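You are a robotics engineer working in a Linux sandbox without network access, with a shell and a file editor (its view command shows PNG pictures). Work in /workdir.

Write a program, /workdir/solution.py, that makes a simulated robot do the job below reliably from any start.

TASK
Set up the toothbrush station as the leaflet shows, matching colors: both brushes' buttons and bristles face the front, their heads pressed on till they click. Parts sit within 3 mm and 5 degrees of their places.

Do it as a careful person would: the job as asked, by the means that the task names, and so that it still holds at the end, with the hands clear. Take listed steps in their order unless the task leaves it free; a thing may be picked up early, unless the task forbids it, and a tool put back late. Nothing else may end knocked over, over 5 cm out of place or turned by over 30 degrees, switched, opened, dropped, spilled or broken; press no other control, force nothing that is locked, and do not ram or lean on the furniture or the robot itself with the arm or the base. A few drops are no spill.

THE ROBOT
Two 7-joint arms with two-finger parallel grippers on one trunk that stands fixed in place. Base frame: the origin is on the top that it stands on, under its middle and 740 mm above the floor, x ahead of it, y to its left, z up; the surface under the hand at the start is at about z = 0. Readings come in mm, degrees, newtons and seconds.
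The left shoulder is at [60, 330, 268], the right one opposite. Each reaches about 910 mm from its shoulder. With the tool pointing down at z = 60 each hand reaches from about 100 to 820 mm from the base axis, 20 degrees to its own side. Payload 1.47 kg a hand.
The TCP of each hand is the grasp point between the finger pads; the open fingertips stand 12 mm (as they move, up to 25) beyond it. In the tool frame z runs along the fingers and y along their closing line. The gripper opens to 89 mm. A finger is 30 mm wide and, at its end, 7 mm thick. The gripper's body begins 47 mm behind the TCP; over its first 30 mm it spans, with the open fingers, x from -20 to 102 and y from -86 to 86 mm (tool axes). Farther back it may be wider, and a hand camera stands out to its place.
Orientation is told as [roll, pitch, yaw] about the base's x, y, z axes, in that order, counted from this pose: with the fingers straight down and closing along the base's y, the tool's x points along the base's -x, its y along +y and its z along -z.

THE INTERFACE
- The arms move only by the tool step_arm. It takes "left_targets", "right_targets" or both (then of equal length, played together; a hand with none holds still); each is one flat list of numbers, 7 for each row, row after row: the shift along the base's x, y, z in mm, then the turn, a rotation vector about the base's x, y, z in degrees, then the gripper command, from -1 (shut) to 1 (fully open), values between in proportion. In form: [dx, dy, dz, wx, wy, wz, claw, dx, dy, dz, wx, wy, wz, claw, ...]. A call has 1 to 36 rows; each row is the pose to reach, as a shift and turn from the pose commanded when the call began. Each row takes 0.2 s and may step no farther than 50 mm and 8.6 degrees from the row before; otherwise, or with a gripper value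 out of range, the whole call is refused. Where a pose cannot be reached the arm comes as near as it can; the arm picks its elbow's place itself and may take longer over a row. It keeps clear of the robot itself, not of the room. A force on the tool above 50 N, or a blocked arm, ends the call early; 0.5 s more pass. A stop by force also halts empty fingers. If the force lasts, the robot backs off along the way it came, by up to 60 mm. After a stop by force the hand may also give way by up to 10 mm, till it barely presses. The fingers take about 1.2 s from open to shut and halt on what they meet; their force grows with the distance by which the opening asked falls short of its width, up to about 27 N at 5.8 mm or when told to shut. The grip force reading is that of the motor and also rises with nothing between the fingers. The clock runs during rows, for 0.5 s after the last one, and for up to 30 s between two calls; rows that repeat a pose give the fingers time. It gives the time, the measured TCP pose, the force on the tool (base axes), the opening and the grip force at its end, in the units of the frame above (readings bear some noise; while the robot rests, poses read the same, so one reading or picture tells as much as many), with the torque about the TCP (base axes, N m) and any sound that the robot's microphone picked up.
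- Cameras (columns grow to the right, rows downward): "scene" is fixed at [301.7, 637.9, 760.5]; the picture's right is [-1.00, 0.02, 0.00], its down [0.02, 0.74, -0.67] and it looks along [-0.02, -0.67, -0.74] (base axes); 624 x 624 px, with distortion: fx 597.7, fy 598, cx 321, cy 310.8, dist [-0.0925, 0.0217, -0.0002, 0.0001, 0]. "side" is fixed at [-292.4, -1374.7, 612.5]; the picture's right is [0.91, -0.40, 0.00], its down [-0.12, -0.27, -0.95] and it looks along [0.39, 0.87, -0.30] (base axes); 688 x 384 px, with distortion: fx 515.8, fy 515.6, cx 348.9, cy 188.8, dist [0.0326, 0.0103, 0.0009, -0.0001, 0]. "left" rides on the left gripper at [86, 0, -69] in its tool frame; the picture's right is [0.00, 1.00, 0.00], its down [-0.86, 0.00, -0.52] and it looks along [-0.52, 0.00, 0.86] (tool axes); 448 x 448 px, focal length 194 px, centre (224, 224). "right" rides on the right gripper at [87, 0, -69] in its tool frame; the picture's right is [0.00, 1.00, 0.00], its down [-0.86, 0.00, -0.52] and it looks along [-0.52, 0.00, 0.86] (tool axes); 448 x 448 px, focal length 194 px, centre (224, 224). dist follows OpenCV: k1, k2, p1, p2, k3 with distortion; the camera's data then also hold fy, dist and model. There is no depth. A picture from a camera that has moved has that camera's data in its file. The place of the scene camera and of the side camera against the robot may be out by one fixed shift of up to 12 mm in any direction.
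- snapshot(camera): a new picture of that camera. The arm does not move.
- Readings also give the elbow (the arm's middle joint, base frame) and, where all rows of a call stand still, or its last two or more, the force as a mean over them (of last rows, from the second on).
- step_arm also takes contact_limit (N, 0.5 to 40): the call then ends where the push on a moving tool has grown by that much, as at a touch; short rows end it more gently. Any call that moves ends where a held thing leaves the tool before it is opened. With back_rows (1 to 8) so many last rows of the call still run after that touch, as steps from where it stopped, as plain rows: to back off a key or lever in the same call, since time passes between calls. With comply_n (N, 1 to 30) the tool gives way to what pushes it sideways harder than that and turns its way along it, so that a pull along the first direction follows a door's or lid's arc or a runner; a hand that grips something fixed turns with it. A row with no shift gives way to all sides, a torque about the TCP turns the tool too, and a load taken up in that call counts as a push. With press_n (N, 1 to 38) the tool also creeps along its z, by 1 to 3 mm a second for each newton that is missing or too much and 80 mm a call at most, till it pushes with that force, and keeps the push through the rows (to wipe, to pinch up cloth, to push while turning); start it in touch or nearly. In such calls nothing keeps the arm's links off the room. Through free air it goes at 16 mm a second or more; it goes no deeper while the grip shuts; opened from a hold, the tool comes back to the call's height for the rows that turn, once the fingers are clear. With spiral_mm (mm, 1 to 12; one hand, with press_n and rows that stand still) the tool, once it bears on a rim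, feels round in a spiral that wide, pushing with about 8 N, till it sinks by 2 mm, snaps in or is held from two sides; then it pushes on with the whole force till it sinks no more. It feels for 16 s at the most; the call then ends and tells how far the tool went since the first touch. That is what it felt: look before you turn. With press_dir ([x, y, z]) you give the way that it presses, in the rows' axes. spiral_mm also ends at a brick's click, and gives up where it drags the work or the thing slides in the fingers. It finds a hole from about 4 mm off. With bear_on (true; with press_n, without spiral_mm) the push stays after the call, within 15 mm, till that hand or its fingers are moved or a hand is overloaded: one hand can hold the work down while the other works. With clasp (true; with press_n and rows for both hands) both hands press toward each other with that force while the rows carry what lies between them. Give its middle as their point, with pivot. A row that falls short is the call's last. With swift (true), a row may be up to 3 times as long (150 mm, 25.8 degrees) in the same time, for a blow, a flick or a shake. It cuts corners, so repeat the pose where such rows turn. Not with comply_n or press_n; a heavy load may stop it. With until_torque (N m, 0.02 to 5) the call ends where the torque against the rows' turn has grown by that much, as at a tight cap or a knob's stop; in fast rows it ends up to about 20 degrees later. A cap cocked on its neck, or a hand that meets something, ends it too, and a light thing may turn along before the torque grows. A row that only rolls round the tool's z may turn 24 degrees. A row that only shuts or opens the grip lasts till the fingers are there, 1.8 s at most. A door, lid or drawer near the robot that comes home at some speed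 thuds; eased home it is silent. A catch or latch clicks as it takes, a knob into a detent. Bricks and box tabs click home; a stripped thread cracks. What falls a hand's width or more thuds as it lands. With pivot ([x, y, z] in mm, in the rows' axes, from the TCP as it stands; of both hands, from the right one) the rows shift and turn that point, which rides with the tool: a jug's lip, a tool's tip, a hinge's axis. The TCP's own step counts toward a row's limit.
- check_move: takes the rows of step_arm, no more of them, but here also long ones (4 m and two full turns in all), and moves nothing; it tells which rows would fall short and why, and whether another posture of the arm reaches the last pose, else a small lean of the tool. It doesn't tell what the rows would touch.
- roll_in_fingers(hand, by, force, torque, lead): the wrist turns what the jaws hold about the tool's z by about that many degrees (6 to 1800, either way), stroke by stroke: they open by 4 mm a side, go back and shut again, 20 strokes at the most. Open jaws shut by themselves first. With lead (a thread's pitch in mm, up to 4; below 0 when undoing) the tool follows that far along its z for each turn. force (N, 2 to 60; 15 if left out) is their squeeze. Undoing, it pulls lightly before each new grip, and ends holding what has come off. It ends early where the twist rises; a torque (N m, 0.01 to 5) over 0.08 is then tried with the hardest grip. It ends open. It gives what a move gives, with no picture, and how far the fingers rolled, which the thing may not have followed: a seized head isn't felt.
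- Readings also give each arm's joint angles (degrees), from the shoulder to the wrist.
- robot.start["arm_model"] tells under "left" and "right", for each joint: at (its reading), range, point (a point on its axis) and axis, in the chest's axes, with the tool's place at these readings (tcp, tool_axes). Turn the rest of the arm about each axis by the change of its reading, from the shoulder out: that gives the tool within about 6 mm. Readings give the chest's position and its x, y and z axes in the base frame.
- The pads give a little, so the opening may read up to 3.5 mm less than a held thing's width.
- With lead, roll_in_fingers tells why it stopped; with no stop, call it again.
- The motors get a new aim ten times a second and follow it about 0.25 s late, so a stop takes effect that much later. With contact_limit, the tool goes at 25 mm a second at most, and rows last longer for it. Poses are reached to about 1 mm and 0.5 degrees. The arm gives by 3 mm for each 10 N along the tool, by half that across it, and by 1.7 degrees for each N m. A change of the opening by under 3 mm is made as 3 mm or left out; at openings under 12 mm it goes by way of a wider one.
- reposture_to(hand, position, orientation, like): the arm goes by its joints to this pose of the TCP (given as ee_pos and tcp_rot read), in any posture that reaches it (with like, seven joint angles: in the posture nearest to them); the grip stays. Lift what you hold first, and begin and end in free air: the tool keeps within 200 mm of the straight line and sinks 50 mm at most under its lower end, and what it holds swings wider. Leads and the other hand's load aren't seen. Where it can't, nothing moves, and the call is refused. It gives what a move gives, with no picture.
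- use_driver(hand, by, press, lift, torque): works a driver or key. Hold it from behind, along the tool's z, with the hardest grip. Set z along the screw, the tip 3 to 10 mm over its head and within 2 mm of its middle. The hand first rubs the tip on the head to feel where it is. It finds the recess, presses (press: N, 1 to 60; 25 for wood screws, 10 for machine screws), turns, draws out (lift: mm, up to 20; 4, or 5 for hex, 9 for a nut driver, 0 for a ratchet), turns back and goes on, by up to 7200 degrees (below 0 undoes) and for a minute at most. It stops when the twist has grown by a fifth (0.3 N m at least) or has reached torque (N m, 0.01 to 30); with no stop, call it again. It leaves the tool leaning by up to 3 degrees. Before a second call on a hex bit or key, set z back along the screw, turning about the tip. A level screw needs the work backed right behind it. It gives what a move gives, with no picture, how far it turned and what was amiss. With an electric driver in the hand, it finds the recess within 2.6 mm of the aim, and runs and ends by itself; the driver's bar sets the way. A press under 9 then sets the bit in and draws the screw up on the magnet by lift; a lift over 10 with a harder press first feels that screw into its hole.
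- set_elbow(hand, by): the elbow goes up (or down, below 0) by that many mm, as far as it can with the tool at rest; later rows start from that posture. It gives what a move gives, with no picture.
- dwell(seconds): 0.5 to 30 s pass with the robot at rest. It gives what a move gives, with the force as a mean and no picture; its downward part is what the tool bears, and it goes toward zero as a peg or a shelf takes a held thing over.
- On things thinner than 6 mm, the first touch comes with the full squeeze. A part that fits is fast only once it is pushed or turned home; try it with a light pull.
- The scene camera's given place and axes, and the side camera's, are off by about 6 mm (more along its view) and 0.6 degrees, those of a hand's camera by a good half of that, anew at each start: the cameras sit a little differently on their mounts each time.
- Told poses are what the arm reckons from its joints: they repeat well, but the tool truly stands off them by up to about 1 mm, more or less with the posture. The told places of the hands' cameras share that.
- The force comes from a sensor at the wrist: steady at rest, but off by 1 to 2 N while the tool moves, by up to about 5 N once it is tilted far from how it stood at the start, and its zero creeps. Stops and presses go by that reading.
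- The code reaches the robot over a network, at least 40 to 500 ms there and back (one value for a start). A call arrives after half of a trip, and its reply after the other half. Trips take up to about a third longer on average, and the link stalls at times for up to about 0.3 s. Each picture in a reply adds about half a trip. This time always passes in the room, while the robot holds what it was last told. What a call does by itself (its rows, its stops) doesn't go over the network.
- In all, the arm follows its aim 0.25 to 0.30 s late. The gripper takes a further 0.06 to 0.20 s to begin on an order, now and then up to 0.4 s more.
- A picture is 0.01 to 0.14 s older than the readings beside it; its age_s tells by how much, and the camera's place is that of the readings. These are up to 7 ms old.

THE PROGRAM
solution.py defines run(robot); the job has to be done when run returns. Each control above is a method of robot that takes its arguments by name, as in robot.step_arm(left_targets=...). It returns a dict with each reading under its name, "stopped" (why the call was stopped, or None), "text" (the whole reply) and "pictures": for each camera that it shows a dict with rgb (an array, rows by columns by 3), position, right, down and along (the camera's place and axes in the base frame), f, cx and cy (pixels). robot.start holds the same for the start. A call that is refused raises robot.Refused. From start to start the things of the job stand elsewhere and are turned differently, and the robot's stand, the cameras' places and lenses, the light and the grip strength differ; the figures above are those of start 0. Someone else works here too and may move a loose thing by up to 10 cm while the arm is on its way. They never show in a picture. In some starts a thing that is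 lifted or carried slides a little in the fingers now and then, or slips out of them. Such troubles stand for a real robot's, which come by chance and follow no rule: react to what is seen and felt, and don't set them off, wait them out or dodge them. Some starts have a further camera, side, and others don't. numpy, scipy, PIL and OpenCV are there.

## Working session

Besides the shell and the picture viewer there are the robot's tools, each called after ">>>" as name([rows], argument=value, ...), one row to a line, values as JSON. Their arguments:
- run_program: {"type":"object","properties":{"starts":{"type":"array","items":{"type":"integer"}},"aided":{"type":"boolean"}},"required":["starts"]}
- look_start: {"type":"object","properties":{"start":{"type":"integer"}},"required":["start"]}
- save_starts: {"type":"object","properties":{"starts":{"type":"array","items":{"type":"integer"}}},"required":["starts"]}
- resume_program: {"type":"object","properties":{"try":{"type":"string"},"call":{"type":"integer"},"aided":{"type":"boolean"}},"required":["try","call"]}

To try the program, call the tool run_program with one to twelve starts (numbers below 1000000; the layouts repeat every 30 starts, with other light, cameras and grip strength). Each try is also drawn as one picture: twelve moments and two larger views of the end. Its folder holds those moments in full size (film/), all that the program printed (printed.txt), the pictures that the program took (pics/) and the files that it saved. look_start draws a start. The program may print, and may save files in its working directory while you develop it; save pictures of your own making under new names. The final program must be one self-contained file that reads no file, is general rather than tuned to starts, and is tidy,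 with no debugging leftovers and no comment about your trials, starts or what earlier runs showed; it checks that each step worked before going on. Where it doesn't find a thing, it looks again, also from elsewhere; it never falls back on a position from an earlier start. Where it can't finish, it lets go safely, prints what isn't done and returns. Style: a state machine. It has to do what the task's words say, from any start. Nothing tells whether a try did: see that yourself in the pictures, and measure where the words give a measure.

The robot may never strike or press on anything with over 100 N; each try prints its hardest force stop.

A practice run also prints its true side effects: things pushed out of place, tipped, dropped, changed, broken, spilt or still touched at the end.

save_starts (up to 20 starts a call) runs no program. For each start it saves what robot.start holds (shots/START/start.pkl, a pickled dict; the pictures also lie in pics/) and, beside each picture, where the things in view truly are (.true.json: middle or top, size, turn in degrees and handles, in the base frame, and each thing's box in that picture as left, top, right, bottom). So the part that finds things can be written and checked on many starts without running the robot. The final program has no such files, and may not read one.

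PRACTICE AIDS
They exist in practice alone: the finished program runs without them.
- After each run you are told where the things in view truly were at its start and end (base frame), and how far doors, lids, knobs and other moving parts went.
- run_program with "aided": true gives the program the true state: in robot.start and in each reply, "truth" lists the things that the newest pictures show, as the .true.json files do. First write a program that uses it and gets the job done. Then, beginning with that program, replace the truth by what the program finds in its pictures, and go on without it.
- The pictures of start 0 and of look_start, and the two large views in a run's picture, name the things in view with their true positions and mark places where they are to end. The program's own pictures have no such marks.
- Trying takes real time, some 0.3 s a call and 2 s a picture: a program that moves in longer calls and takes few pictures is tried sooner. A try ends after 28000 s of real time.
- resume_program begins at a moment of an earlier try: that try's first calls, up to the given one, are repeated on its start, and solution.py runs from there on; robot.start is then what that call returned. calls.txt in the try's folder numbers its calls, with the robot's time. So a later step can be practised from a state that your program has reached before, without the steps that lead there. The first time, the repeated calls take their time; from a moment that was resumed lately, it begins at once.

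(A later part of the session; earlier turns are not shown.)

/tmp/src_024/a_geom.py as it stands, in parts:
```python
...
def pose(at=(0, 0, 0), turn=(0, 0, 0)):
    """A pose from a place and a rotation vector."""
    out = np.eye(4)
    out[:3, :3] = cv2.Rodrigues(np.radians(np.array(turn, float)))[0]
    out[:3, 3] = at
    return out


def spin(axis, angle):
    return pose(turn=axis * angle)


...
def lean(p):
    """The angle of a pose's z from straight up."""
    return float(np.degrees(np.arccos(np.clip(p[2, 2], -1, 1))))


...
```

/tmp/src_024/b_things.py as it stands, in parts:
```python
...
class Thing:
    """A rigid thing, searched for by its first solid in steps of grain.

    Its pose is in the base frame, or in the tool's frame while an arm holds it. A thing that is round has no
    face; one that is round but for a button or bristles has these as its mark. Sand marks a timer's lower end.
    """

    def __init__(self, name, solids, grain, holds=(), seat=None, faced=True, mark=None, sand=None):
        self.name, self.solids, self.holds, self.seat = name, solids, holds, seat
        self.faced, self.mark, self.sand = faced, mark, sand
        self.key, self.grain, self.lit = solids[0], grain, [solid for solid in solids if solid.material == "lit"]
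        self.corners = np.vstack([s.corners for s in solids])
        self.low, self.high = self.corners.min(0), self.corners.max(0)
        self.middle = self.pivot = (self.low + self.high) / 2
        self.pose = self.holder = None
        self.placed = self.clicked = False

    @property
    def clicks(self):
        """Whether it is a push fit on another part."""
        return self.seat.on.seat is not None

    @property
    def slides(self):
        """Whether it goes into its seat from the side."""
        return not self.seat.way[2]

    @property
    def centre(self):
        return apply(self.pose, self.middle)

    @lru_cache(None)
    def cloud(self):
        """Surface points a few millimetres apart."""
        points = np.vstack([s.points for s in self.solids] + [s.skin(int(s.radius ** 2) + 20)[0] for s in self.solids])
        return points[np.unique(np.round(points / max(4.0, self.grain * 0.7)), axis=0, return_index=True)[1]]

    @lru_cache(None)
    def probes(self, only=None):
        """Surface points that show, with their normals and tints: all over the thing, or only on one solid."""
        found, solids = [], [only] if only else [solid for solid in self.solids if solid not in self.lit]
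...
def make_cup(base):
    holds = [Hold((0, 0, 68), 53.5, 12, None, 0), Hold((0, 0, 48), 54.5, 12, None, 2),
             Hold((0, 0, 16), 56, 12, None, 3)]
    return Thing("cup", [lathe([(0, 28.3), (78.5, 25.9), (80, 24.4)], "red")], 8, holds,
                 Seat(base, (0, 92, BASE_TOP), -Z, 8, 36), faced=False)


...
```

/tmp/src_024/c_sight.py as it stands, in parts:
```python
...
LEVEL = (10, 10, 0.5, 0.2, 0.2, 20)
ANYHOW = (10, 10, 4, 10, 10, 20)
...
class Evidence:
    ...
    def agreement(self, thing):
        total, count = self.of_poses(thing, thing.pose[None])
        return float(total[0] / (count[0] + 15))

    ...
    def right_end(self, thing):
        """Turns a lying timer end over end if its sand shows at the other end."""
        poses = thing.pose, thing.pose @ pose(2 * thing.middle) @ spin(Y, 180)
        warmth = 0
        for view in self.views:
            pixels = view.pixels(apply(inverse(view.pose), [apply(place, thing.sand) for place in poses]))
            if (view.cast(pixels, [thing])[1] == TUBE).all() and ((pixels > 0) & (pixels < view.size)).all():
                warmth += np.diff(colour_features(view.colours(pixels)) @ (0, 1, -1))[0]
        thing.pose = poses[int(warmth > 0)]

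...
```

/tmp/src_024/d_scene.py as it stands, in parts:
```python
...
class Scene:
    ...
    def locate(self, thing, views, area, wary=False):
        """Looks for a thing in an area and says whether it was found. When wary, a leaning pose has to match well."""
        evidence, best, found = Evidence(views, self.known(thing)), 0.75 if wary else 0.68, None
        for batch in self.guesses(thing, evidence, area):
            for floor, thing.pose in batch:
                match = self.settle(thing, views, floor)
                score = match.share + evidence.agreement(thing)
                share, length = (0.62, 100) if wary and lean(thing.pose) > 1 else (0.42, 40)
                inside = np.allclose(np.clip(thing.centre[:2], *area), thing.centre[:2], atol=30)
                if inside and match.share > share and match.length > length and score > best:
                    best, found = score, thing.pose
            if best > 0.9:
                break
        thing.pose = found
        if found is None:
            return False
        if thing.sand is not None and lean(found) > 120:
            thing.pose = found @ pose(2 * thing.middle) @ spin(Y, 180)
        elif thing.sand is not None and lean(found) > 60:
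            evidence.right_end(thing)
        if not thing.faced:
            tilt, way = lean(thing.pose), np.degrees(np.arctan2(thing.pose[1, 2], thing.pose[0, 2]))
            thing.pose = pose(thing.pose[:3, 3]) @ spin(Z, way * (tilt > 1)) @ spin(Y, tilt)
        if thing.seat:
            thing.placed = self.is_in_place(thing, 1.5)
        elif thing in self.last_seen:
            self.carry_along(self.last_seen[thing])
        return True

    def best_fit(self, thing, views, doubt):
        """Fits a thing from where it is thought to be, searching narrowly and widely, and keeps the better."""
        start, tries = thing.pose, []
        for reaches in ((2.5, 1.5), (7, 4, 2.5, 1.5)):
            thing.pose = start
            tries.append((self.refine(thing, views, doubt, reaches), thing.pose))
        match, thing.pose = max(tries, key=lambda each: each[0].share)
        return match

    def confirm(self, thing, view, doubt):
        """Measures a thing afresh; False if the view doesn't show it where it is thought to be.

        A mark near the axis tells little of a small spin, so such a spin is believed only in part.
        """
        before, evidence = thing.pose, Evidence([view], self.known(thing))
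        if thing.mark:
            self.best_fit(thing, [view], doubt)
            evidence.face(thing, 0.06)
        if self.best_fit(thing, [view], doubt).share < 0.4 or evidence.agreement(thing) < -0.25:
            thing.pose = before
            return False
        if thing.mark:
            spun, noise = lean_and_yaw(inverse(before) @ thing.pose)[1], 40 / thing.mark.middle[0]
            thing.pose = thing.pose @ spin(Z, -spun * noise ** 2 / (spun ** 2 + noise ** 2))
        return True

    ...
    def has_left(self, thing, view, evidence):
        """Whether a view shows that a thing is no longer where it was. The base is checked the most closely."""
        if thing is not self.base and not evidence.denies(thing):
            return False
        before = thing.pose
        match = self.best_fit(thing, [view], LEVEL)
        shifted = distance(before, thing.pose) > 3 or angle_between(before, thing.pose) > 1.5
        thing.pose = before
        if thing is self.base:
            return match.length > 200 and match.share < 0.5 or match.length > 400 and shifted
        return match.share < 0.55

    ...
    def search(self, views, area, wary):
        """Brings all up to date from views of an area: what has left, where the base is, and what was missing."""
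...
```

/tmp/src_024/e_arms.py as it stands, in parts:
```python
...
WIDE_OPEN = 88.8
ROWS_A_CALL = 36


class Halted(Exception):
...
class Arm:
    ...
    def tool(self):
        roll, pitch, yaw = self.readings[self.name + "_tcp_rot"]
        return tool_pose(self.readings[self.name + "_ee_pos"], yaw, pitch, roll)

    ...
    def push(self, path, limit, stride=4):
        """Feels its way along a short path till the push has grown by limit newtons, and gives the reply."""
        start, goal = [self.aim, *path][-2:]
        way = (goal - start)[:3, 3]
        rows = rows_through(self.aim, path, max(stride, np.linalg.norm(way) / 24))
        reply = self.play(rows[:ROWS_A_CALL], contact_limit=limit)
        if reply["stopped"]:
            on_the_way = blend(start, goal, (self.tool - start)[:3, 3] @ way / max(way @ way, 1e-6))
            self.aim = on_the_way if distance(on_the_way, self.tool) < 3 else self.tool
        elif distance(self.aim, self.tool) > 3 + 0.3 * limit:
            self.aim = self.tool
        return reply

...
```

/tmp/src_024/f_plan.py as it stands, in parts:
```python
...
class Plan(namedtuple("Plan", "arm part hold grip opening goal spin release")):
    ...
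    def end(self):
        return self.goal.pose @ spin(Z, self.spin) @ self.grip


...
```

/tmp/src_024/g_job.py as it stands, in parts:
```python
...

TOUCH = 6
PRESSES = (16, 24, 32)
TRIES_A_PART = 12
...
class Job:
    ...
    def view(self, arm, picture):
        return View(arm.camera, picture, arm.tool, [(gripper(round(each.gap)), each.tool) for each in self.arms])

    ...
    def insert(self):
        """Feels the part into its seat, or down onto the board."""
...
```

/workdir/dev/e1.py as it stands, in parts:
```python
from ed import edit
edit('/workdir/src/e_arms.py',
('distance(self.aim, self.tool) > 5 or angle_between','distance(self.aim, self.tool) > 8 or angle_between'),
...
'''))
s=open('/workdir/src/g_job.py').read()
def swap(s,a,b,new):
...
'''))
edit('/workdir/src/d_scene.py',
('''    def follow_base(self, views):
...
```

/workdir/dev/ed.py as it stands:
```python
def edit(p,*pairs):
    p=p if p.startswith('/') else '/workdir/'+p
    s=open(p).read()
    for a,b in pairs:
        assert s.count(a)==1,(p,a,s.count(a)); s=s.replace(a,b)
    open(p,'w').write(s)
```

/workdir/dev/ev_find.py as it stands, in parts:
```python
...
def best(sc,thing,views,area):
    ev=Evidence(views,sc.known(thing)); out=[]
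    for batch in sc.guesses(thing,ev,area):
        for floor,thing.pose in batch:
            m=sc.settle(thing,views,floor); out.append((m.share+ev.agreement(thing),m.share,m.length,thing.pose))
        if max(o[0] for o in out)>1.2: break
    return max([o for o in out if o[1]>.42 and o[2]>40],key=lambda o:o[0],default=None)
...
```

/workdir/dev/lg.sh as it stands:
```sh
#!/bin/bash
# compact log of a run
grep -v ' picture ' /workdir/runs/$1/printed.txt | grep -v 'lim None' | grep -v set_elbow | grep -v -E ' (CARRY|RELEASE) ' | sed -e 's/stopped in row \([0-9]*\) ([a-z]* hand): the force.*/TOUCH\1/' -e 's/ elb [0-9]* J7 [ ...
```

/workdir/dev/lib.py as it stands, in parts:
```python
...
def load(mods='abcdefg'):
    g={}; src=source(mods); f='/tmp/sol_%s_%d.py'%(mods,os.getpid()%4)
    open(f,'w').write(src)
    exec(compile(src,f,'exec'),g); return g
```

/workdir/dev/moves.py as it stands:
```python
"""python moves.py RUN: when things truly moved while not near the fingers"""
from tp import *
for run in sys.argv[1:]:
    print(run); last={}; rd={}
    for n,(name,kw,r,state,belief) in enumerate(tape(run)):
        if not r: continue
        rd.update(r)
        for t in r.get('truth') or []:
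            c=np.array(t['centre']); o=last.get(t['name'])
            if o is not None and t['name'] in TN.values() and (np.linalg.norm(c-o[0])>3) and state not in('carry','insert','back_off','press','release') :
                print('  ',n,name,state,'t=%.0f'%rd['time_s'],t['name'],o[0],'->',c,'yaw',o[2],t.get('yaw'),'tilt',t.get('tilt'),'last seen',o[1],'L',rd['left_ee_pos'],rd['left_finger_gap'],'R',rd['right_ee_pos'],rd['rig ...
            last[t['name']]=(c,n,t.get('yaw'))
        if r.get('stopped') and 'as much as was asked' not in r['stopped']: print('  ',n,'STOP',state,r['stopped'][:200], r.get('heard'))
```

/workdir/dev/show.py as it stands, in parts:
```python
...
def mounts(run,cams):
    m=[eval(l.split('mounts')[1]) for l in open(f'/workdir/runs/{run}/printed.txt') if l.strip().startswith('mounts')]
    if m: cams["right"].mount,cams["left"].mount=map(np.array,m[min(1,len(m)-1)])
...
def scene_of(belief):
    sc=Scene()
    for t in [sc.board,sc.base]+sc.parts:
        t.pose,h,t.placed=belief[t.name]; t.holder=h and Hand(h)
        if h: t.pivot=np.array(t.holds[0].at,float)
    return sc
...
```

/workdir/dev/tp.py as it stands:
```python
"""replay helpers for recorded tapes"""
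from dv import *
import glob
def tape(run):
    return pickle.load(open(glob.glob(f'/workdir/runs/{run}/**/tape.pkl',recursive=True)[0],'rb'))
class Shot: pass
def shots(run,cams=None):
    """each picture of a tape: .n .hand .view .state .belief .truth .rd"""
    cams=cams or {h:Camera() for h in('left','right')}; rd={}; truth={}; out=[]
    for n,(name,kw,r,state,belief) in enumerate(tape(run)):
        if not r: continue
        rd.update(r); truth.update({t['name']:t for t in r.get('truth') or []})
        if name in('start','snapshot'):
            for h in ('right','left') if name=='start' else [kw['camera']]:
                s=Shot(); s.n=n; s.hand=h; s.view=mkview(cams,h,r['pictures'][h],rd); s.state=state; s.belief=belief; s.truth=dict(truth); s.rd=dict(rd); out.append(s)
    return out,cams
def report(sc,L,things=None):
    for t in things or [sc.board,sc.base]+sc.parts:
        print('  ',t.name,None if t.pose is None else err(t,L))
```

View /tmp/m.png

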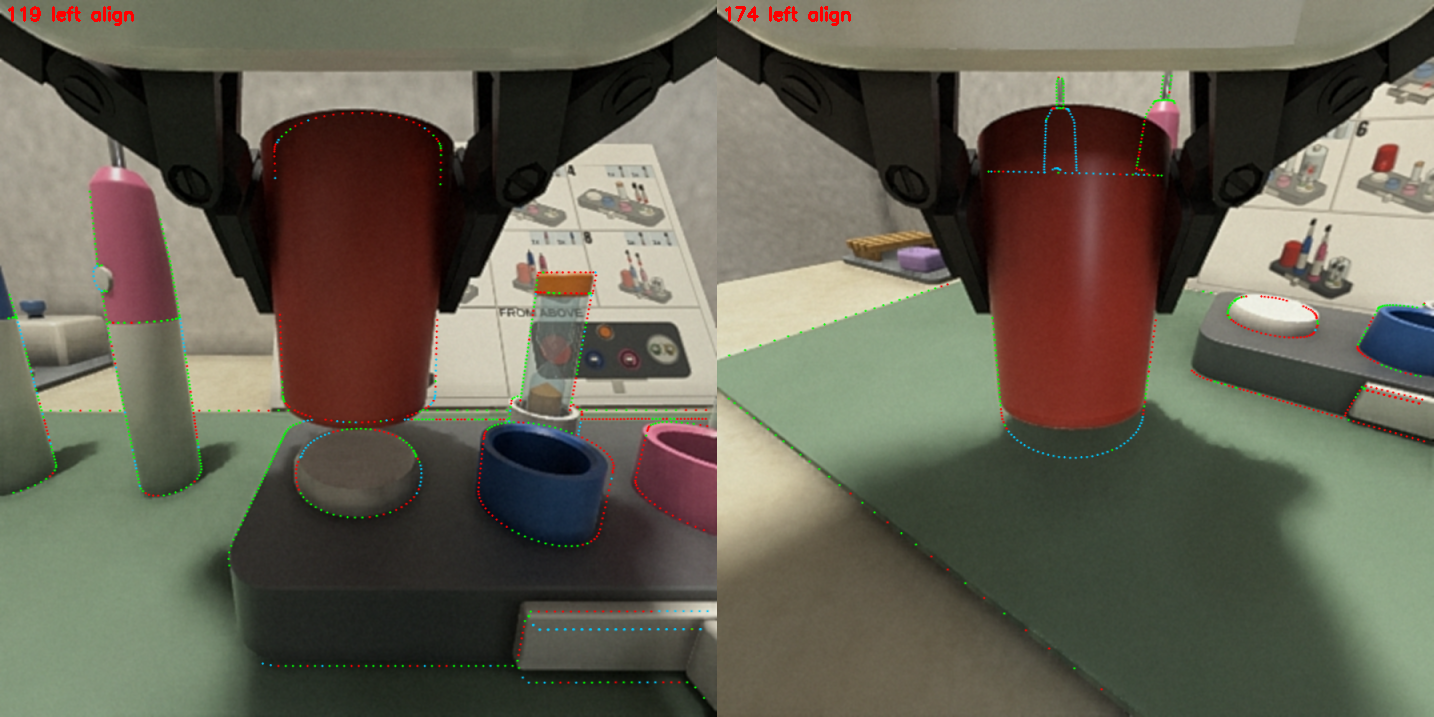

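```bash
cd /workdir/dev; export OMP_NUM_THREADS=1; cat > /tmp/t.py <<'E'
import sys; sys.path.insert(0,'/workdir/dev')
from show import *
for run in ('024_start78','019_start48'):
    S,cams=shots(run); mounts(run,cams)
    sv=[s for s in S if s.state in('survey','')]
    def both(sc,cup,views,doubt):
        p0=cup.pose; c=cup.centre; out=[]
        for p in (p0,pose(c)@spin(Z,180)@pose(-c)@p0):
            cup.pose=p; m=sc.best_fit(cup,views,doubt); out.append('%.2f/%.0f ax%s z%.1f'%(m.share,m.length,np.round(cup.pose[:3,2],2).tolist(),cup.centre[2]))
        cup.pose=p0; return out
    first=next(s for s in S if s.state=='approach'); sc=scene_of(first.belief); cup=sc.parts[5]
    print(run,'survey',len(sv),both(sc,cup,[s.view for s in sv],ANYHOW))
    for s in S:
        if s.belief and s.state in('approach','verify'):
            sc=scene_of(s.belief); cup=sc.parts[5]
            if cup.pose is not None and not cup.holder and lean(cup.pose)>45 and np.linalg.norm(cup.centre-s.view.tool[:3,3])<110: print(s.n,s.state,both(sc,cup,[s.view],LEVEL))
E
python /tmp/t.py
```

```text
024_start78 survey 10 ['0.71/589 ax[1.0, -0.06, 0.03] z25.7', '0.93/611 ax[-1.0, 0.04, -0.04] z28.2']
113 approach ['0.67/283 ax[1.0, 0.02, 0.01] z24.7', '0.96/283 ax[-1.0, 0.04, 0.0] z25.1']
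115 approach ['0.63/340 ax[1.0, 0.03, 0.01] z24.8', '0.96/416 ax[-1.0, 0.04, 0.01] z25.5']
019_start48 survey 10 ['0.96/614 ax[-1.0, 0.04, -0.04] z28.8', '0.70/603 ax[1.0, -0.06, 0.05] z26.8']
120 approach ['0.90/264 ax[-1.0, 0.04, -0.03] z28.4', '0.66/260 ax[1.0, -0.08, -0.03] z27.8']
129 verify ['0.77/293 ax[-0.87, 0.5, 0.0] z36.4', '0.68/285 ax[0.87, -0.49, 0.01] z36.0']
132 approach ['0.90/279 ax[-0.87, 0.5, 0.0] z36.4', '0.67/273 ax[0.87, -0.5, 0.0] z36.0']
141 verify ['0.85/307 ax[-0.86, 0.51, 0.0] z36.5', '0.64/298 ax[0.88, -0.48, 0.0] z36.2']
144 approach ['0.89/280 ax[-0.86, 0.51, 0.0] z36.5', '0.67/273 ax[0.87, -0.5, 0.0] z36.0']
153 verify ['0.87/310 ax[-0.86, 0.51, -0.0] z36.4', '0.60/299 ax[0.86, -0.51, -0.0] z35.7']
156 approach ['0.90/280 ax[-0.86, 0.51, -0.0] z36.5', '0.65/276 ax[0.84, -0.55, -0.0] z36.0']
165 verify ['0.88/310 ax[-0.86, 0.51, -0.0] z36.5', '0.58/299 ax[0.87, -0.49, -0.0] z35.9']
168 approach ['0.90/281 ax[-0.86, 0.51, -0.0] z36.5', '0.66/275 ax[0.87, -0.49, -0.0] z36.0']
177 verify ['0.85/308 ax[-0.87, 0.5, -0.0] z36.5', '0.61/299 ax[0.87, -0.49, -0.0] z36.1']
180 approach ['0.88/280 ax[-0.87, 0.5, -0.0] z36.5', '0.71/273 ax[0.83, -0.55, -0.0] z36.1']
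189 verify ['0.90/310 ax[-0.86, 0.51, 0.0] z36.6', '0.63/299 ax[0.88, -0.48, 0.0] z36.2']
192 approach ['0.92/280 ax[-0.86, 0.5, 0.0] z36.6', '0.64/275 ax[0.86, -0.51, 0.0] z36.2']
201 verify ['0.87/311 ax[-0.86, 0.51, -0.0] z36.5', '0.66/299 ax[0.87, -0.49, -0.0] z36.1']
204 approach ['0.88/282 ax[-0.86, 0.51, -0.0] z36.5', '0.68/276 ax[0.86, -0.51, -0.0] z36.0']
213 verify ['0.86/310 ax[-0.86, 0.51, -0.0] z36.4', '0.53/298 ax[0.86, -0.5, -0.0] z36.2']
216 approach ['0.93/280 ax[-0.86, 0.51, -0.0] z36.5', '0.67/274 ax[0.87, -0.49, -0.0] z36.1']
225 verify ['0.87/311 ax[-0.87, 0.5, -0.0] z36.5', '0.57/300 ax[0.86, -0.51, -0.0] z35.7']
228 approach ['0.88/278 ax[-0.87, 0.5, -0.0] z36.5', '0.65/274 ax[0.86, -0.5, -0.0] z36.0']
237 verify ['0.83/307 ax[-0.86, 0.51, 0.0] z36.6', '0.63/299 ax[0.87, -0.49, 0.01] z36.3']
240 approach ['0.89/281 ax[-0.87, 0.5, 0.0] z36.6', '0.69/275 ax[0.88, -0.48, 0.0] z36.2']
249 verify ['0.87/309 ax[-0.86, 0.51, -0.01] z36.4', '0.58/298 ax[0.87, -0.5, -0.01] z35.8']
252 approach ['0.88/281 ax[-0.86, 0.51, -0.01] z36.5', '0.68/274 ax[0.83, -0.56, -0.01] z36.0']
261 verify ['0.91/310 ax[-0.86, 0.51, -0.0] z36.5', '0.67/300 ax[0.87, -0.49, -0.0] z35.9']
```

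```bash
cd /workdir/dev; f(){ grep -v -E ' (carry|release|grasp|press) ' $1 | sed -e 's/  */ /g' -e 's/\(base\|drawer\|sand timer\|[a-z]* head\|cover\|cup\|[a-z]* handle\):[01]\.[0-9] *//g' | cut -c1-150; }; f /tmp/v2.txt | awk '/slip green/{f=1} f' | head -50
```

```text
 MOCK slip green head [ 388.9 -187.6 17. ]
 179 recover 0.0s 
 180 lose 0.0s 
 180 choose 0.0s green head right hold z68 pick [ -0. 0. -180. 280.3 576.5] place [ -0.1 0.1 -90.1 123.5 340.6] open 30 rel 28 SEAT
 193 find 1.4s 
 194 choose 1.8s cover right hold z104 pick [ 0. 0. -15. 27.4 292.5] place [ -0. -0. -15. 23.2 363.4] open 34 rel 32 ASIDE
 203 approach 0.3s 
 210 align 0.2s 
 212 insert 0.0s 
 MOCK set down cover
 216 verify 0.1s 
 216 choose 1.5s cover right hold z104 pick [ -0. -0.1 -15. 23.1 362.5] place [ -0. -0. -15. 23.2 363.4] open 34 rel 32 ASIDE
 221 approach 0.2s 
 227 align 0.2s 
 230 insert 0.0s 
 233 verify 0.1s 
 234 choose 1.5s cover right hold z104 pick [ 0. -0.1 -15. 23.1 362.6] place [ -0. -0. -15. 23.2 363.4] open 34 rel 32 ASIDE
 239 approach 0.2s 
 245 align 0.2s 
 247 insert 0.0s 
 251 verify 0.2s 
 251 choose 1.6s cover right hold z104 pick [ 0. -0. -15. 23.1 362.6] place [ -0. -0. -15. 23.2 363.4] open 34 rel 32 ASIDE
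 256 approach 0.2s 
 262 align 0.2s 
 265 insert 0.0s 
 268 verify 0.2s 
 269 choose 1.5s cover right hold z104 pick [ 0. -0.1 -15. 23.2 361.8] place [ -0. -0. -15. 23.2 363.4] open 34 rel 32 ASIDE
 273 approach 0.2s 
 280 align 0.2s 
 282 insert 0.0s 
 286 verify 0.1s 
 286 choose 1.5s cover right hold z104 pick [ 0. -0.1 -14.9 23. 363. ] place [ -0. -0. -15. 23.2 363.4] open 34 rel 32 ASIDE
 291 approach 0.2s 
 297 align 0.2s 
 299 insert 0.0s 
 303 verify 0.2s 
 303 choose 1.5s cover right hold z104 pick [ -0. -0. -15. 23. 363.] place [ -0. -0. -15. 23.2 363.4] open 34 rel 32 ASIDE
 308 approach 0.2s 
 314 align 0.2s 
 317 insert 0.0s 
 321 verify 0.1s 
 321 choose 1.6s cover right hold z104 pick [ -0. -0.1 -15. 23.2 363.2] place [ -0. -0. -15. 23.2 363.4] open 34 rel 32 ASIDE
 326 approach 0.2s 
 332 align 0.2s 
 335 insert 0.0s 
 338 verify 0.1s 
 339 choose 1.5s cover right hold z104 pick [ 0. -0. -15. 23.1 363.5] place [ -0. -0. -15. 23.2 363.4] open 34 rel 32 ASIDE
 343 approach 0.2s 
 350 align 0.2s 
 352 insert 0.0s 
```

```bash
cd /workdir/dev; for r in 72 62 67; do echo == $r; bash lg.sh 024_start$r 175 | grep -E 'FORGET|LOSE|RECOVER|BACK_OFF|REPLAN|PUT_DOWN|FIND|ASIDE|left the|placed False|MISSING' | sed 's/  */ /g' | cut -c1-150; grep -c 'left the' ../runs/024_start$r/printed.txt; python moves.py 024_start$r | cut -c1-130; done
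```

```text
== 72
 0 1 FIND_STATION 0.6s 
 55 322 CHOOSE 0.9s drawer right hold z8 pick [ -0.1 -7.9 -75.9 154.3 471.3] place [ 0. 0.2 -90. 148. 363.9] open 88.8 rel 84.4 ASIDE
 79 387 VERIFY 0.2s drawer err [ 0. 1. -0.2] yaw -0.2 lean 0.4/0 | off [90.3 4.6 0.3 0.2] placed False
 FORGET cup
 214 590 APPROACH 0.2s cup MISSING 
 216 593 FIND 0.0s 
 cup MISSING
 216 593 RECOVER 0.0s 
 254 653 FIND 2.4s 
 360 850 RECOVER 0.0s 
 412 940 RECOVER 0.0s 
0
024_start72
   114 step_arm approach t=214 upturned gargle cup [244. 342.  48.] -> [297. 274.  48.] yaw -39.0 -41.0 tilt 0 last seen 113 L [25
== 62
 0 1 FIND_STATION 0.6s 
 42 288 CHOOSE 0.2s drawer left hold z10 pick [ 0.1 0.2 -0.2 52.8 168.2] place [ -0. 0.1 -0.1 63.7 324.9] open 32 rel 30 ASIDE
 80 376 VERIFY 0.3s drawer err [ 1.4 -0.6 0.3] yaw 0.2 lean 0.3/0 | off [88.9 4.7 0.5 0.3] placed False
 174 503 CHOOSE 1.0s cover right hold z104 pick [ -0.1 0.2 -15. 27.2 293.5] place [ -0. -0. -15. 23.5 344.5] open 34 rel 32 ASIDE
 197 544 VERIFY 0.2s cover err [ 0.2 -0.6 0.4] lean 0.2/0 | off [-25.6 158.5 0.4 0. ] placed False
 367 852 RECOVER 0.0s 
 425 952 RECOVER 0.0s 
0
024_start62
== 67
 0 1 FIND_STATION 0.6s 
 sand timer MISSING
 87 436 FIND 2.5s 
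 95 469 CHOOSE 0.3s drawer right hold z10 pick [ 0.4 -0.4 -145.1 218.9 433.3] place [ -0. 0.2 0. 70.1 296.8] open 32 rel 30 ASIDE
 118 557 VERIFY 0.2s drawer err [ 0.2 -0.3 0.9] yaw -0.7 lean 0.1/0 | off [91.1 4.7 0.1 0.2] placed False
 FORGET base
 130 573 APPROACH 0.2s drawer err [1.5 0.1 0.6] yaw -0.4 lean 0.3/0 | base MISSING
 148 599 FIND 0.8s 
 FORGET drawer
 154 608 APPROACH 0.3s drawer MISSING 
 169 632 FIND 1.8s 
 176 643 CHOOSE 0.1s drawer left hold z10 pick [ 0. 0.1 -3.3 62.2 174.8] place [ -0.1 0.2 0.1 67.8 259.5] open 32 rel 30 ASIDE
 194 680 VERIFY 0.2s drawer err [ 0.4 0.6 -0.5] yaw -0.3 lean 0.2/0 | off [90.3 4.6 0.2 0.4] placed False
 234 751 CHOOSE 3.8s blue handle left hold z128 pick [ -0.3 -0.1 19.6 26.4 275.4] place [ 0. -0. 30. 36.9 216.4] open 40.4 rel 38.4 ASIDE
 254 783 VERIFY 0.2s blue handle err [-0.4 -0.5 0.4] yaw -0.1 lean 0.2/0 | off [-25.8 250.6 0.4 29.8] placed False
0
024_start67
   66 step_arm approach t=154 drip drawer [231.  21.  18.] -> [214.  83.  18.] yaw -89.0 -92.0 tilt 0 last seen 65 L [330.9, 469.9
   68 step_arm find t=161 drip drawer [213.  85.  18.] -> [210. 100.  18.] yaw -92.0 -93.0 tilt 0 last seen 67 L [331.0, 469.9, 37
```

```bash
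cd /workdir/dev; for r in 72 62; do echo == $r; grep -B5 RECOVER ../runs/024_start$r/printed.txt | grep -v -E '^        [a-z]' | sed 's/  */ /g' | cut -c1-215; done; echo; grep -B3 -A3 'FORGET' ../runs/024_start67/printed.txt | sed 's/  */ /g' | cut -c1-200
```

```text
== 72
 216 593 RECOVER 0.0s 
--
 355 842 PRESS 0.0s blue head err [ 0.7 0.1 -1.7] yaw 0.1 lean 0.8/0 | base err [ 0.1 0.3 -0.2] yaw -0.0 lean 0.3/0 | out -2.2
 #187 r rows 2 lim None at [378.3, 104.6, 261.2] [0.6, 0.2, -90.4] miss [-0.1 0.3 0.1] F [-0.8, -1.5, 11.5] gap 14.5 elb 541 J7 -29 
 #188 r rows 1 lim None at [378.3, 104.3, 261.3] [0.5, 0.1, -90.4] miss [-0.1 0. 0.2] F [0.4, -0.3, 0.0] gap 27.9 elb 541 J7 -29 
 #189 r rows 5 lim None at [377.0, 102.5, 324.8] [0.5, 0.1, -90.4] miss [-0.6 -1.4 -8.4] F [0.3, -0.2, -0.1] gap 27.9 elb 542 J7 -29 
 360 850 RELEASE 0.0s 
 360 850 RECOVER 0.0s 
--
 406 929 PRESS 0.0s pink head err [ 0.6 0.1 -2.2] yaw -1.0 lean 0.6/0 | base err [ 0.1 0.3 -0.2] yaw -0.0 lean 0.3/0 | out -2.7
 #216 r rows 2 lim None at [377.5, 43.9, 261.6] [1.1, 0.3, -90.0] miss [-0.7 0.4 0.4] F [-0.9, -2.0, 13.9] gap 14.5 elb 559 J7 -39 
 #217 r rows 1 lim None at [377.2, 43.5, 261.8] [1.0, 0.2, -90.0] miss [-1. 0. 0.6] F [0.2, -0.3, -0.1] gap 27.9 elb 559 J7 -39 
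 #218 r rows 5 lim None at [375.3, 41.9, 325.0] [0.3, 0.3, -90.0] miss [-1.1 -1.2 -8.5] F [-0.2, -0.2, 0.1] gap 27.9 elb 560 J7 -40 
 412 940 RELEASE 0.0s 
 412 940 RECOVER 0.0s 
== 62
 362 842 PRESS 0.0s blue head err [ 0.9 0.7 -1.4] yaw 0.8 lean 1.0/1 | base err [0.2 0. 0.1] yaw -0.1 lean 0.1/0 | out -1.9
 #167 r rows 2 lim None at [379.3, 3.2, 262.0] [1.0, 0.1, -90.4] miss [-0.3 0.2 0.1] F [-1.1, -0.6, 13.8] gap 14.3 elb 563 J7 -44 
 #168 r rows 1 lim None at [379.2, 3.0, 262.2] [0.9, 0.0, -90.4] miss [-0.4 0. 0.3] F [0.3, 0.3, 1.0] gap 27.9 elb 563 J7 -44 
 #169 r rows 5 lim None at [376.8, 1.4, 325.5] [0.4, -0.1, -90.4] miss [-1.5 -1.3 -8.5] F [0.4, 0.5, 0.9] gap 27.9 elb 564 J7 -44 
 367 852 RELEASE 0.0s 
 367 852 RECOVER 0.0s 
--
 420 941 PRESS 0.0s pink head err [ 1. 0.4 -0.2] yaw 0.8 lean 1.0/1 | base err [0.2 0. 0.1] yaw -0.1 lean 0.1/0 | out -1.1
 #196 r rows 2 lim None at [379.0, -57.2, 262.2] [0.7, -0.4, -90.7] miss [-0.3 0.2 0.2] F [-0.8, -0.4, 15.0] gap 14.3 elb 565 J7 -50 
 #197 r rows 1 lim None at [378.9, -57.3, 262.3] [0.6, -0.4, -90.7] miss [-0.4 0.1 0.3] F [0.4, 0.1, 1.0] gap 27.9 elb 565 J7 -50 
 #198 r rows 5 lim None at [376.5, -58.7, 325.1] [0.6, -0.4, -90.7] miss [-1.6 -1.5 -9. ] F [0.3, 0.1, 1.0] gap 27.9 elb 565 J7 -50 
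 425 952 RELEASE 0.0s 
 425 952 RECOVER 0.0s 

 124 563 CHOOSE 0.2s drawer left hold z10 pick [ 0. 0.1 180.3 248.3 258.5] place [ -0. 0.2 180. 235.1 302.7] open 32 rel 30 SEAT
 #54 l rows 25 lim None at [183.8, 20.4, 112.8] [0.0, -0.1, -179.6] miss [-0.9 -0. 0. ] F [0.0, 0.0, 0.2] gap 31.9 elb 559 J7 56 
 #55 picture left 
 FORGET base
 130 573 APPROACH 0.2s drawer err [1.5 0.1 0.6] yaw -0.4 lean 0.3/0 | base MISSING
 fits drawer:0.92/1524 drawer:0.93/1525 base:0.48/212 base:0.49/212
 130 573 CHOOSE 0.0s 
--
 #65 picture right 
 #66 r rows 4 lim None at [184.6, 20.7, 62.1] [0.0, -0.2, -179.3] miss [-0.5 0.3 0.1] F [-0.5, 0.0, 0.1] gap 32.8 elb 561 J7 69 
 #67 picture right 
 FORGET drawer
 154 608 APPROACH 0.3s drawer MISSING | base err [ 0.4 -0.3 -0. ] yaw -0.0 lean 0.1/0
 fits drawer:0.95/1491 drawer:0.95/1491 base:0.68/258 base:0.64/260 drawer:0.05/1723 drawer:0.05/1723
 154 608 CHOOSE 0.0s 
```

```bash
cd /workdir/dev; python - <<'E'
import pickle,numpy as np
np.set_printoptions(precision=1,suppress=True,linewidth=200)
C=pickle.load(open('/workdir/runs/024_start72/tape.pkl','rb'))
for n in list(range(183,192)):
    name,kw,r,st,_=C[n]
    if name!='step_arm': print(n,name); continue
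    a=np.array(kw['right_targets']).reshape(-1,7)
    print(n,st,kw.get('contact_limit'),len(a),a[0,:3],a[-1,:3],r['right_ee_pos'],r['right_contact_force'],r['time_s'],r['stopped'],r.get('heard'))
print(C[186][2]['text'][:900])
E
grep -B8 -A2 '216   593 FIND' ../runs/024_start72/printed.txt | sed 's/  */ /g' | cut -c1-200;  sed -n '/#114 /,/#118 /p' ../runs/024_start72/printed.txt | grep '#' | cut -c1-260
```

```text
183 snapshot
184 insert 6 14 [1.3 1.2 0.2] [  1.    1.2 -48.9] [376.8, 102.1, 266.3] [0.1, -0.6, -1.3] 352.3 stopped in row 14 (right hand): the force on the tool changed by as much as was asked; the commanded pose now lies on the row's line, as far along as the tool got None
185 press 16 3 [-0.   0.  -3.4] [ -0.1   0.  -10.3] [377.8, 103.0, 265.2] [-0.7, -1.5, 12.2] 353.6 None None
186 press 24 3 [-0.   0.  -3.9] [ -0.1   0.  -11.6] [378.4, 104.3, 261.1] [-1.3, -2.2, 21.7] 354.9 None snap
187 release None 2 [0.7 1.3 7.5] [0.7 1.3 7.5] [378.3, 104.6, 261.2] [-0.8, -1.5, 11.5] 356.0 None None
188 release None 1 [0. 0. 0.] [0. 0. 0.] [378.3, 104.3, 261.3] [0.4, -0.3, 0.0] 357.8 None None
189 release None 5 [-0.2 -0.1 15. ] [-0.8 -0.4 72. ] [377.0, 102.5, 324.8] [0.3, -0.2, -0.1] 359.5 None None
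190 choose None 18 [0. 0. 0.] [ -47.  -572.5   55.2] [329.8, -470.1, 379.9] [0.2, 0.0, 0.2] 363.9 None None
191 check_move
time_s: 354.9
left_ee_pos: [329.7, 470.1, 380.1]
left_tcp_rot: [0.3, 0.0, 49.7]
left_contact_force: [0.5, 0.0, 0.3]
left_wrist_torque: [0.02, 0.08, 0.0]
left_finger_gap: 38.4
left_finger_force: 0.1
left_joint angles: [18.4, -39.4, -28.8, 120.5, -18.0, 95.2, -136.5]
left_elbow: [-74.9, 401.0, 524.0]
right_ee_pos: [378.4, 104.3, 261.1]
right_tcp_rot: [0.7, 0.4, -90.4]
right_contact_force: [-1.3, -2.2, 21.7]
right_wrist_torque: [-0.18, 0.06, -0.01]
right_finger_gap: 14.5
right_finger_force: 28.0
right_joint angles: [18.8, 14.6, 39.8, 97.1, -10.2, 71.1, -28.8]
right_elbow: [155.9, -261.7, 541.1]
right joints allow a turn about the tool's z of: [210.0, -170.0]
chest position: [-0.2, 0.2, 268.1]
chest axes: [[1.0, 0.0, 0.0003], [0.0, 1.0, 0.0001], [-0.0003, -0.0001, 1.0]]
heard: snap
 #113 picture left 
 #114 l rows 4 lim None at [250.8, 346.3, 119.2] [0.0, 10.1, 30.1] miss [ 0. 0.1 -0.2] F [-0.3, 0.1, 0.2] gap 69.3 elb 489 J7 -139 
 #115 picture left 
 FORGET cup
 214 590 APPROACH 0.2s cup MISSING | base err [ 0.1 0.2 -0.5] yaw -0.0 lean 0.2/0
 fits cup:0.87/204 cup:0.87/204 base:0.93/275 base:0.93/275 cup:0.07/262 cup:0.14/263
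 214 590 CHOOSE 0.0s 
 #116 l rows 10 lim None at [217.0, 343.1, 225.1] [-0.2, 2.7, 22.6] miss [13.1 0.9 0.1] F [-0.1, -0.2, -0.1] gap 69.3 elb 399 J7 -140 
 216 593 FIND 0.0s 
 board err [ 0. 0.4 -7.1] yaw -0.0 lean 0.0/0
 base err [ 0.1 0.2 -0.5] yaw -0.0 lean 0.2/0
      #114 l rows 4 lim None at [250.8, 346.3, 119.2] [0.0, 10.1, 30.1] miss [ 0.   0.1 -0.2] F [-0.3, 0.1, 0.2] gap 69.3 elb 489 J7 -139  
      #115 picture left 
      #116 l rows 10 lim None at [217.0, 343.1, 225.1] [-0.2, 2.7, 22.6] miss [13.1  0.9  0.1] F [-0.1, -0.2, -0.1] gap 69.3 elb 399 J7 -140  
      #117 l rows 11 lim None at [330.0, 470.4, 379.2] [-0.4, 0.1, 49.8] miss [ 0.   0.4 -0.8] F [-0.4, -0.4, 0.1] gap 69.3 elb 521 J7 -136  
      #118 r rows 13 lim None at [298.1, -179.4, 259.6] [0.1, -0.3, -15.0] miss [ 0.1  0.2 -0.4] F [0.0, -0.3, -0.2] gap 32.3 elb 527 J7 -135  
```

```bash
cd /workdir/dev; cat > vf.sh <<'E'
grep -v -E ' (carry|release|grasp|press|insert|align|verify) ' $1 | sed -e 's/  */ /g' -e 's/\(base\|drawer\|sand timer\|[a-z]* head\|cover\|cup\|[a-z]* handle\):[01]\.[0-9] *//g' -e 's/ [0-9.]*s / /' -e 's/ open .* \(SEAT\|ASIDE\)/ \1/' -e 's/ place \[[^]]*\]//' | cut -c1-110
E
echo == 4; bash vf.sh /tmp/v4.txt | awk '/slip green/{f=1} f' | head -32; echo == 16;  bash vf.sh /tmp/v16.txt | awk '/slip pink/{f=1} f' | head -20; echo == 24; bash vf.sh /tmp/v24.txt | awk '/moved blue handle/{f=1} f' | head -30
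```

```text
== 4
 MOCK slip green head [ 336.4 -184. 15.1]
 233 recover 
 235 lose 
 235 choose green head right hold z68 pick [ -0. 0. -180. 280.3 576.5] SEAT
 247 find base:2.0 drawer:2.0 sand timer:2.1 yellow head:2.2 green head:3.4 cover:2.0 
 248 choose cover right hold z104 pick [ -0.1 0. -15. 20.7 293.7] ASIDE
 257 approach 
 MOCK set down cover
 270 choose cover right hold z104 pick [ -0. -0.1 -15. 16.7 321.1] ASIDE
 275 approach 
 288 choose cover right hold z104 pick [ -0. -0.1 -15. 16.6 320.4] ASIDE
 293 approach 
 305 choose cover right hold z104 pick [ -0. -0.1 -15. 16.6 319.9] ASIDE
 310 approach 
 323 choose cover right hold z104 pick [ -0. -0.1 -15. 16.6 320.8] ASIDE
 328 approach 
 340 choose cover right hold z104 pick [ 0.1 -0.1 -15. 16.6 320.8] ASIDE
 345 approach 
 358 choose cover right hold z104 pick [ -0.1 -0.1 -15. 16.6 320.4] ASIDE
 363 approach 
 375 choose cover right hold z104 pick [ -0. -0.1 -15. 16.7 320.8] ASIDE
 380 approach 
 393 choose cover right hold z104 pick [ -0. -0.1 -15. 16.6 321.2] ASIDE
 397 approach 
 404 choose cover right hold z104 pick [ -0. 0. -180. 280.3 576.5] ASIDE
 415 find base:2.0 drawer:2.0 sand timer:2.1 yellow head:2.2 green head:3.4 cover:-- 
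 415 choose cover right hold z104 pick [ -0. 0. -180. 280.3 576.5] ASIDE
 454 find green head:2.0 cover:-- 
 459 choose green head right hold z68 pick [ -9.7 -11.6 -42.8 77.3 221.1] ASIDE
 MOCK COLLISION held cover hits green head
 MOCK COLLISION floor
 466 approach 
== 16
 MOCK slip pink handle [428.7 126. 22.3]
 269 recover 
 271 lose 
 271 choose pink handle left hold z128 pick [ -0. 0. 180. 280.3 576.5] SEAT
 282 find 
 283 choose pink handle left hold z66 pick [ 18.6 -24. 214.9 259.8 316.1] ASIDE
 287 approach 
 288 choose pink handle left hold z66 pick [ 19.2 -23.3 214.9 259.8 319.8] ASIDE
 293 approach 
 293 choose pink handle left hold z66 pick [ 18.6 -23.5 214.8 259.6 317.4] ASIDE
 296 approach 
 296 choose pink handle left hold z66 pick [ 16.9 -24.8 215.4 260. 308. ] ASIDE
 300 approach 
 300 choose pink handle left hold z66 pick [ 15.4 -25.7 216.2 260.3 301.3] ASIDE
 306 approach 
 MOCK set down pink handle
 330 choose pink handle left hold z128 pick [ 0.1 -0.2 10.7 41.2 257. ] SEAT
 338 approach 
 338 choose pink handle left hold z128 pick [ -0. -0. 38.9 69.1 256.3] SEAT
 343 approach 
== 24
 MOCK moved blue handle [340.3 395.5 91.1]
 371 approach 
 371 choose blue handle left hold z128 pick [ -0. 0. 180. 280.3 576.5] SEAT
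 383 find 
 384 choose blue handle left hold z128 pick [ -0. -0.1 296.7 283.4 247.3] SEAT
 389 approach 
 390 choose blue handle left hold z128 pick [ 0. -0.1 313.9 300.9 247.6] SEAT
 392 approach 
 393 choose blue handle left hold z128 pick [ 0. 0. 332.8 319.8 248.2] SEAT
 397 approach 
 426 choose blue head right hold z68 pick [ -0. -0. -110.1 141.7 189. ] SEAT
 433 approach 
 452 choose pink head right hold z68 pick [ -0. -0.1 -66. 89.5 254.4] SEAT
 458 approach 
 476 choose pink head right hold z68 pick [ -0.3 0.2 -92.4 141.2 460. ] SEAT
 480 inspect 
 485 choose blue handle left hold z128 pick [-14.6 26. 30. 54. 417.2] ASIDE
 491 approach 
 MOCK COLLISION held blue handle hits blue head
 MOCK set down blue handle
 510 choose blue handle left hold z128 pick [-21.3 21.2 45. 54.4 248.4] SEAT
 516 approach 
 MOCK slide blue handle [-2.7 0. 4.6] -0.0
 MOCK slip blue handle [266. 197.8 22. ]
 524 recover 
 525 lose 
 525 choose blue handle left hold z128 pick [ -0. 0. 180. 280.3 576.5] SEAT
 537 find cover:3.1 
 542 choose blue handle right hold z66 pick [ 7.4 -59.9 -169.8 260.3 439.5] ASIDE
 551 approach 
```

```bash
cd /workdir/dev; python - <<'E'
from ed import edit
edit('src/b_things.py',
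('''    face; one that is round but for a button or bristles has these as its mark. Sand marks a timer's lower end.
    """

    def __init__(self, name, solids, grain, holds=(), seat=None, faced=True, mark=None, sand=None):
        self.name, self.solids, self.holds, self.seat = name, solids, holds, seat
        self.faced, self.mark, self.sand = faced, mark, sand
''','''    face; one that is round but for a button or bristles has these as its mark. Sand marks a timer's lower end,
    and only the taper tells a cup's ends apart.
    """

    def __init__(self, name, solids, grain, holds=(), seat=None, faced=True, mark=None, sand=None, tapered=False):
        self.name, self.solids, self.holds, self.seat = name, solids, holds, seat
        self.faced, self.mark, self.sand, self.tapered = faced, mark, sand, tapered
'''),
('''-Z, 8, 36), faced=False)''','''-Z, 8, 36), faced=False, tapered=True)'''),
('''    @lru_cache(None)
    def cloud(self):''','''    @property
    def reversed(self):
        """Its pose when turned end for end where it rests."""
        if abs(self.pose[2, 2]) > 0.7:
            return self.pose @ pose(2 * self.middle) @ spin(Y, 180)
        return pose(self.centre) @ spin(Z, 180) @ pose(-self.centre) @ self.pose

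    @lru_cache(None)
    def cloud(self):'''))
edit('src/c_sight.py',
('''poses = thing.pose, thing.pose @ pose(2 * thing.middle) @ spin(Y, 180)''','''poses = thing.pose, thing.reversed'''))
edit('src/d_scene.py',
('''        if thing.sand is not None and lean(found) > 120:
            thing.pose = found @ pose(2 * thing.middle) @ spin(Y, 180)
''','''        if thing.tapered and (lean(found) > 45 or thing in self.last_seen):
            self.best_fit(thing, views, ANYHOW if 1 < lean(found) < 179 else LEVEL, thing.reversed)
        elif thing.sand is not None and lean(found) > 120:
            thing.pose = thing.reversed
'''),
('''    def best_fit(self, thing, views, doubt):
        """Fits a thing from where it is thought to be, searching narrowly and widely, and keeps the better."""
        start, tries = thing.pose, []
        for reaches in ((2.5, 1.5), (7, 4, 2.5, 1.5)):
            thing.pose = start
            tries.append(''','''    def best_fit(self, thing, views, doubt, *others):
        """Fits a thing from its pose and from these others, searching narrowly and widely, and keeps the best."""
        tries = []
        for thing.pose, reaches in itertools.product((thing.pose, *others), ((2.5, 1.5), (7, 4, 2.5, 1.5))):
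            tries.append('''),
('''        if self.best_fit(thing, [view], doubt).share < 0.4 or evidence.agreement(thing) < -0.25:
''','''        others = [thing.reversed] if thing.tapered and lean(before) > 45 else []
        if self.best_fit(thing, [view], doubt, *others).share < 0.4 or evidence.agreement(thing) < -0.25:
'''),
('''match.length > 200 and match.share < 0.5 or''','''match.length > 200 and match.share < 0.42 or'''))
edit('src/e_arms.py',
('''> 3 + 0.3 * limit:''','''> 3 + 1.5 * limit * (limit > TOUCH):'''),
('''ROWS_A_CALL = 36
''','''ROWS_A_CALL = 36
TOUCH = 6
'''))
edit('src/g_job.py',('''TOUCH = 6
''',''))
E
python - <<'E'
import pickle,numpy as np,glob
# how far can aim and tool be apart after a push that was not stopped, and what does the text say when a row falls short
C=pickle.load(open('/workdir/runs/024_start72/tape.pkl','rb'))
print([l for l in C[116][2]['text'].splitlines() if ':' not in l or 'short' in l or 'reach' in l], [k for k in C[116][2] if k not in C[117][2]])
print([l for l in C[185][2]['text'].splitlines() if ':' not in l or 'short' in l or 'reach' in l], [k for k in C[185][2] if k not in C[117][2]])
E
grep -h 'lim [36] ' ../runs/024_*/printed.txt ../runs/019_*/printed.txt | grep -v stopped | grep -v touch | python -c "
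import sys,re,numpy as np
d=[np.linalg.norm([float(x) for x in re.search(r'miss \[([^\]]*)\]',l)[1].split()]) for l in sys.stdin]; print(len(d),np.round(sorted(d)[-12:],1))"
```

```text
["left hand out of reach, approached as far as the arm can: row 7 (row 7: the arm would meet the robot's body; short by 13.0 mm and 4.0 degrees)"] ['left hand out of reach, approached as far as the arm can']
[] ["right joints allow a turn about the tool's z of"]
100 [0.8 0.8 0.8 0.8 0.9 0.9 1.  2.6 3.2 3.4 4.  4. ]
```

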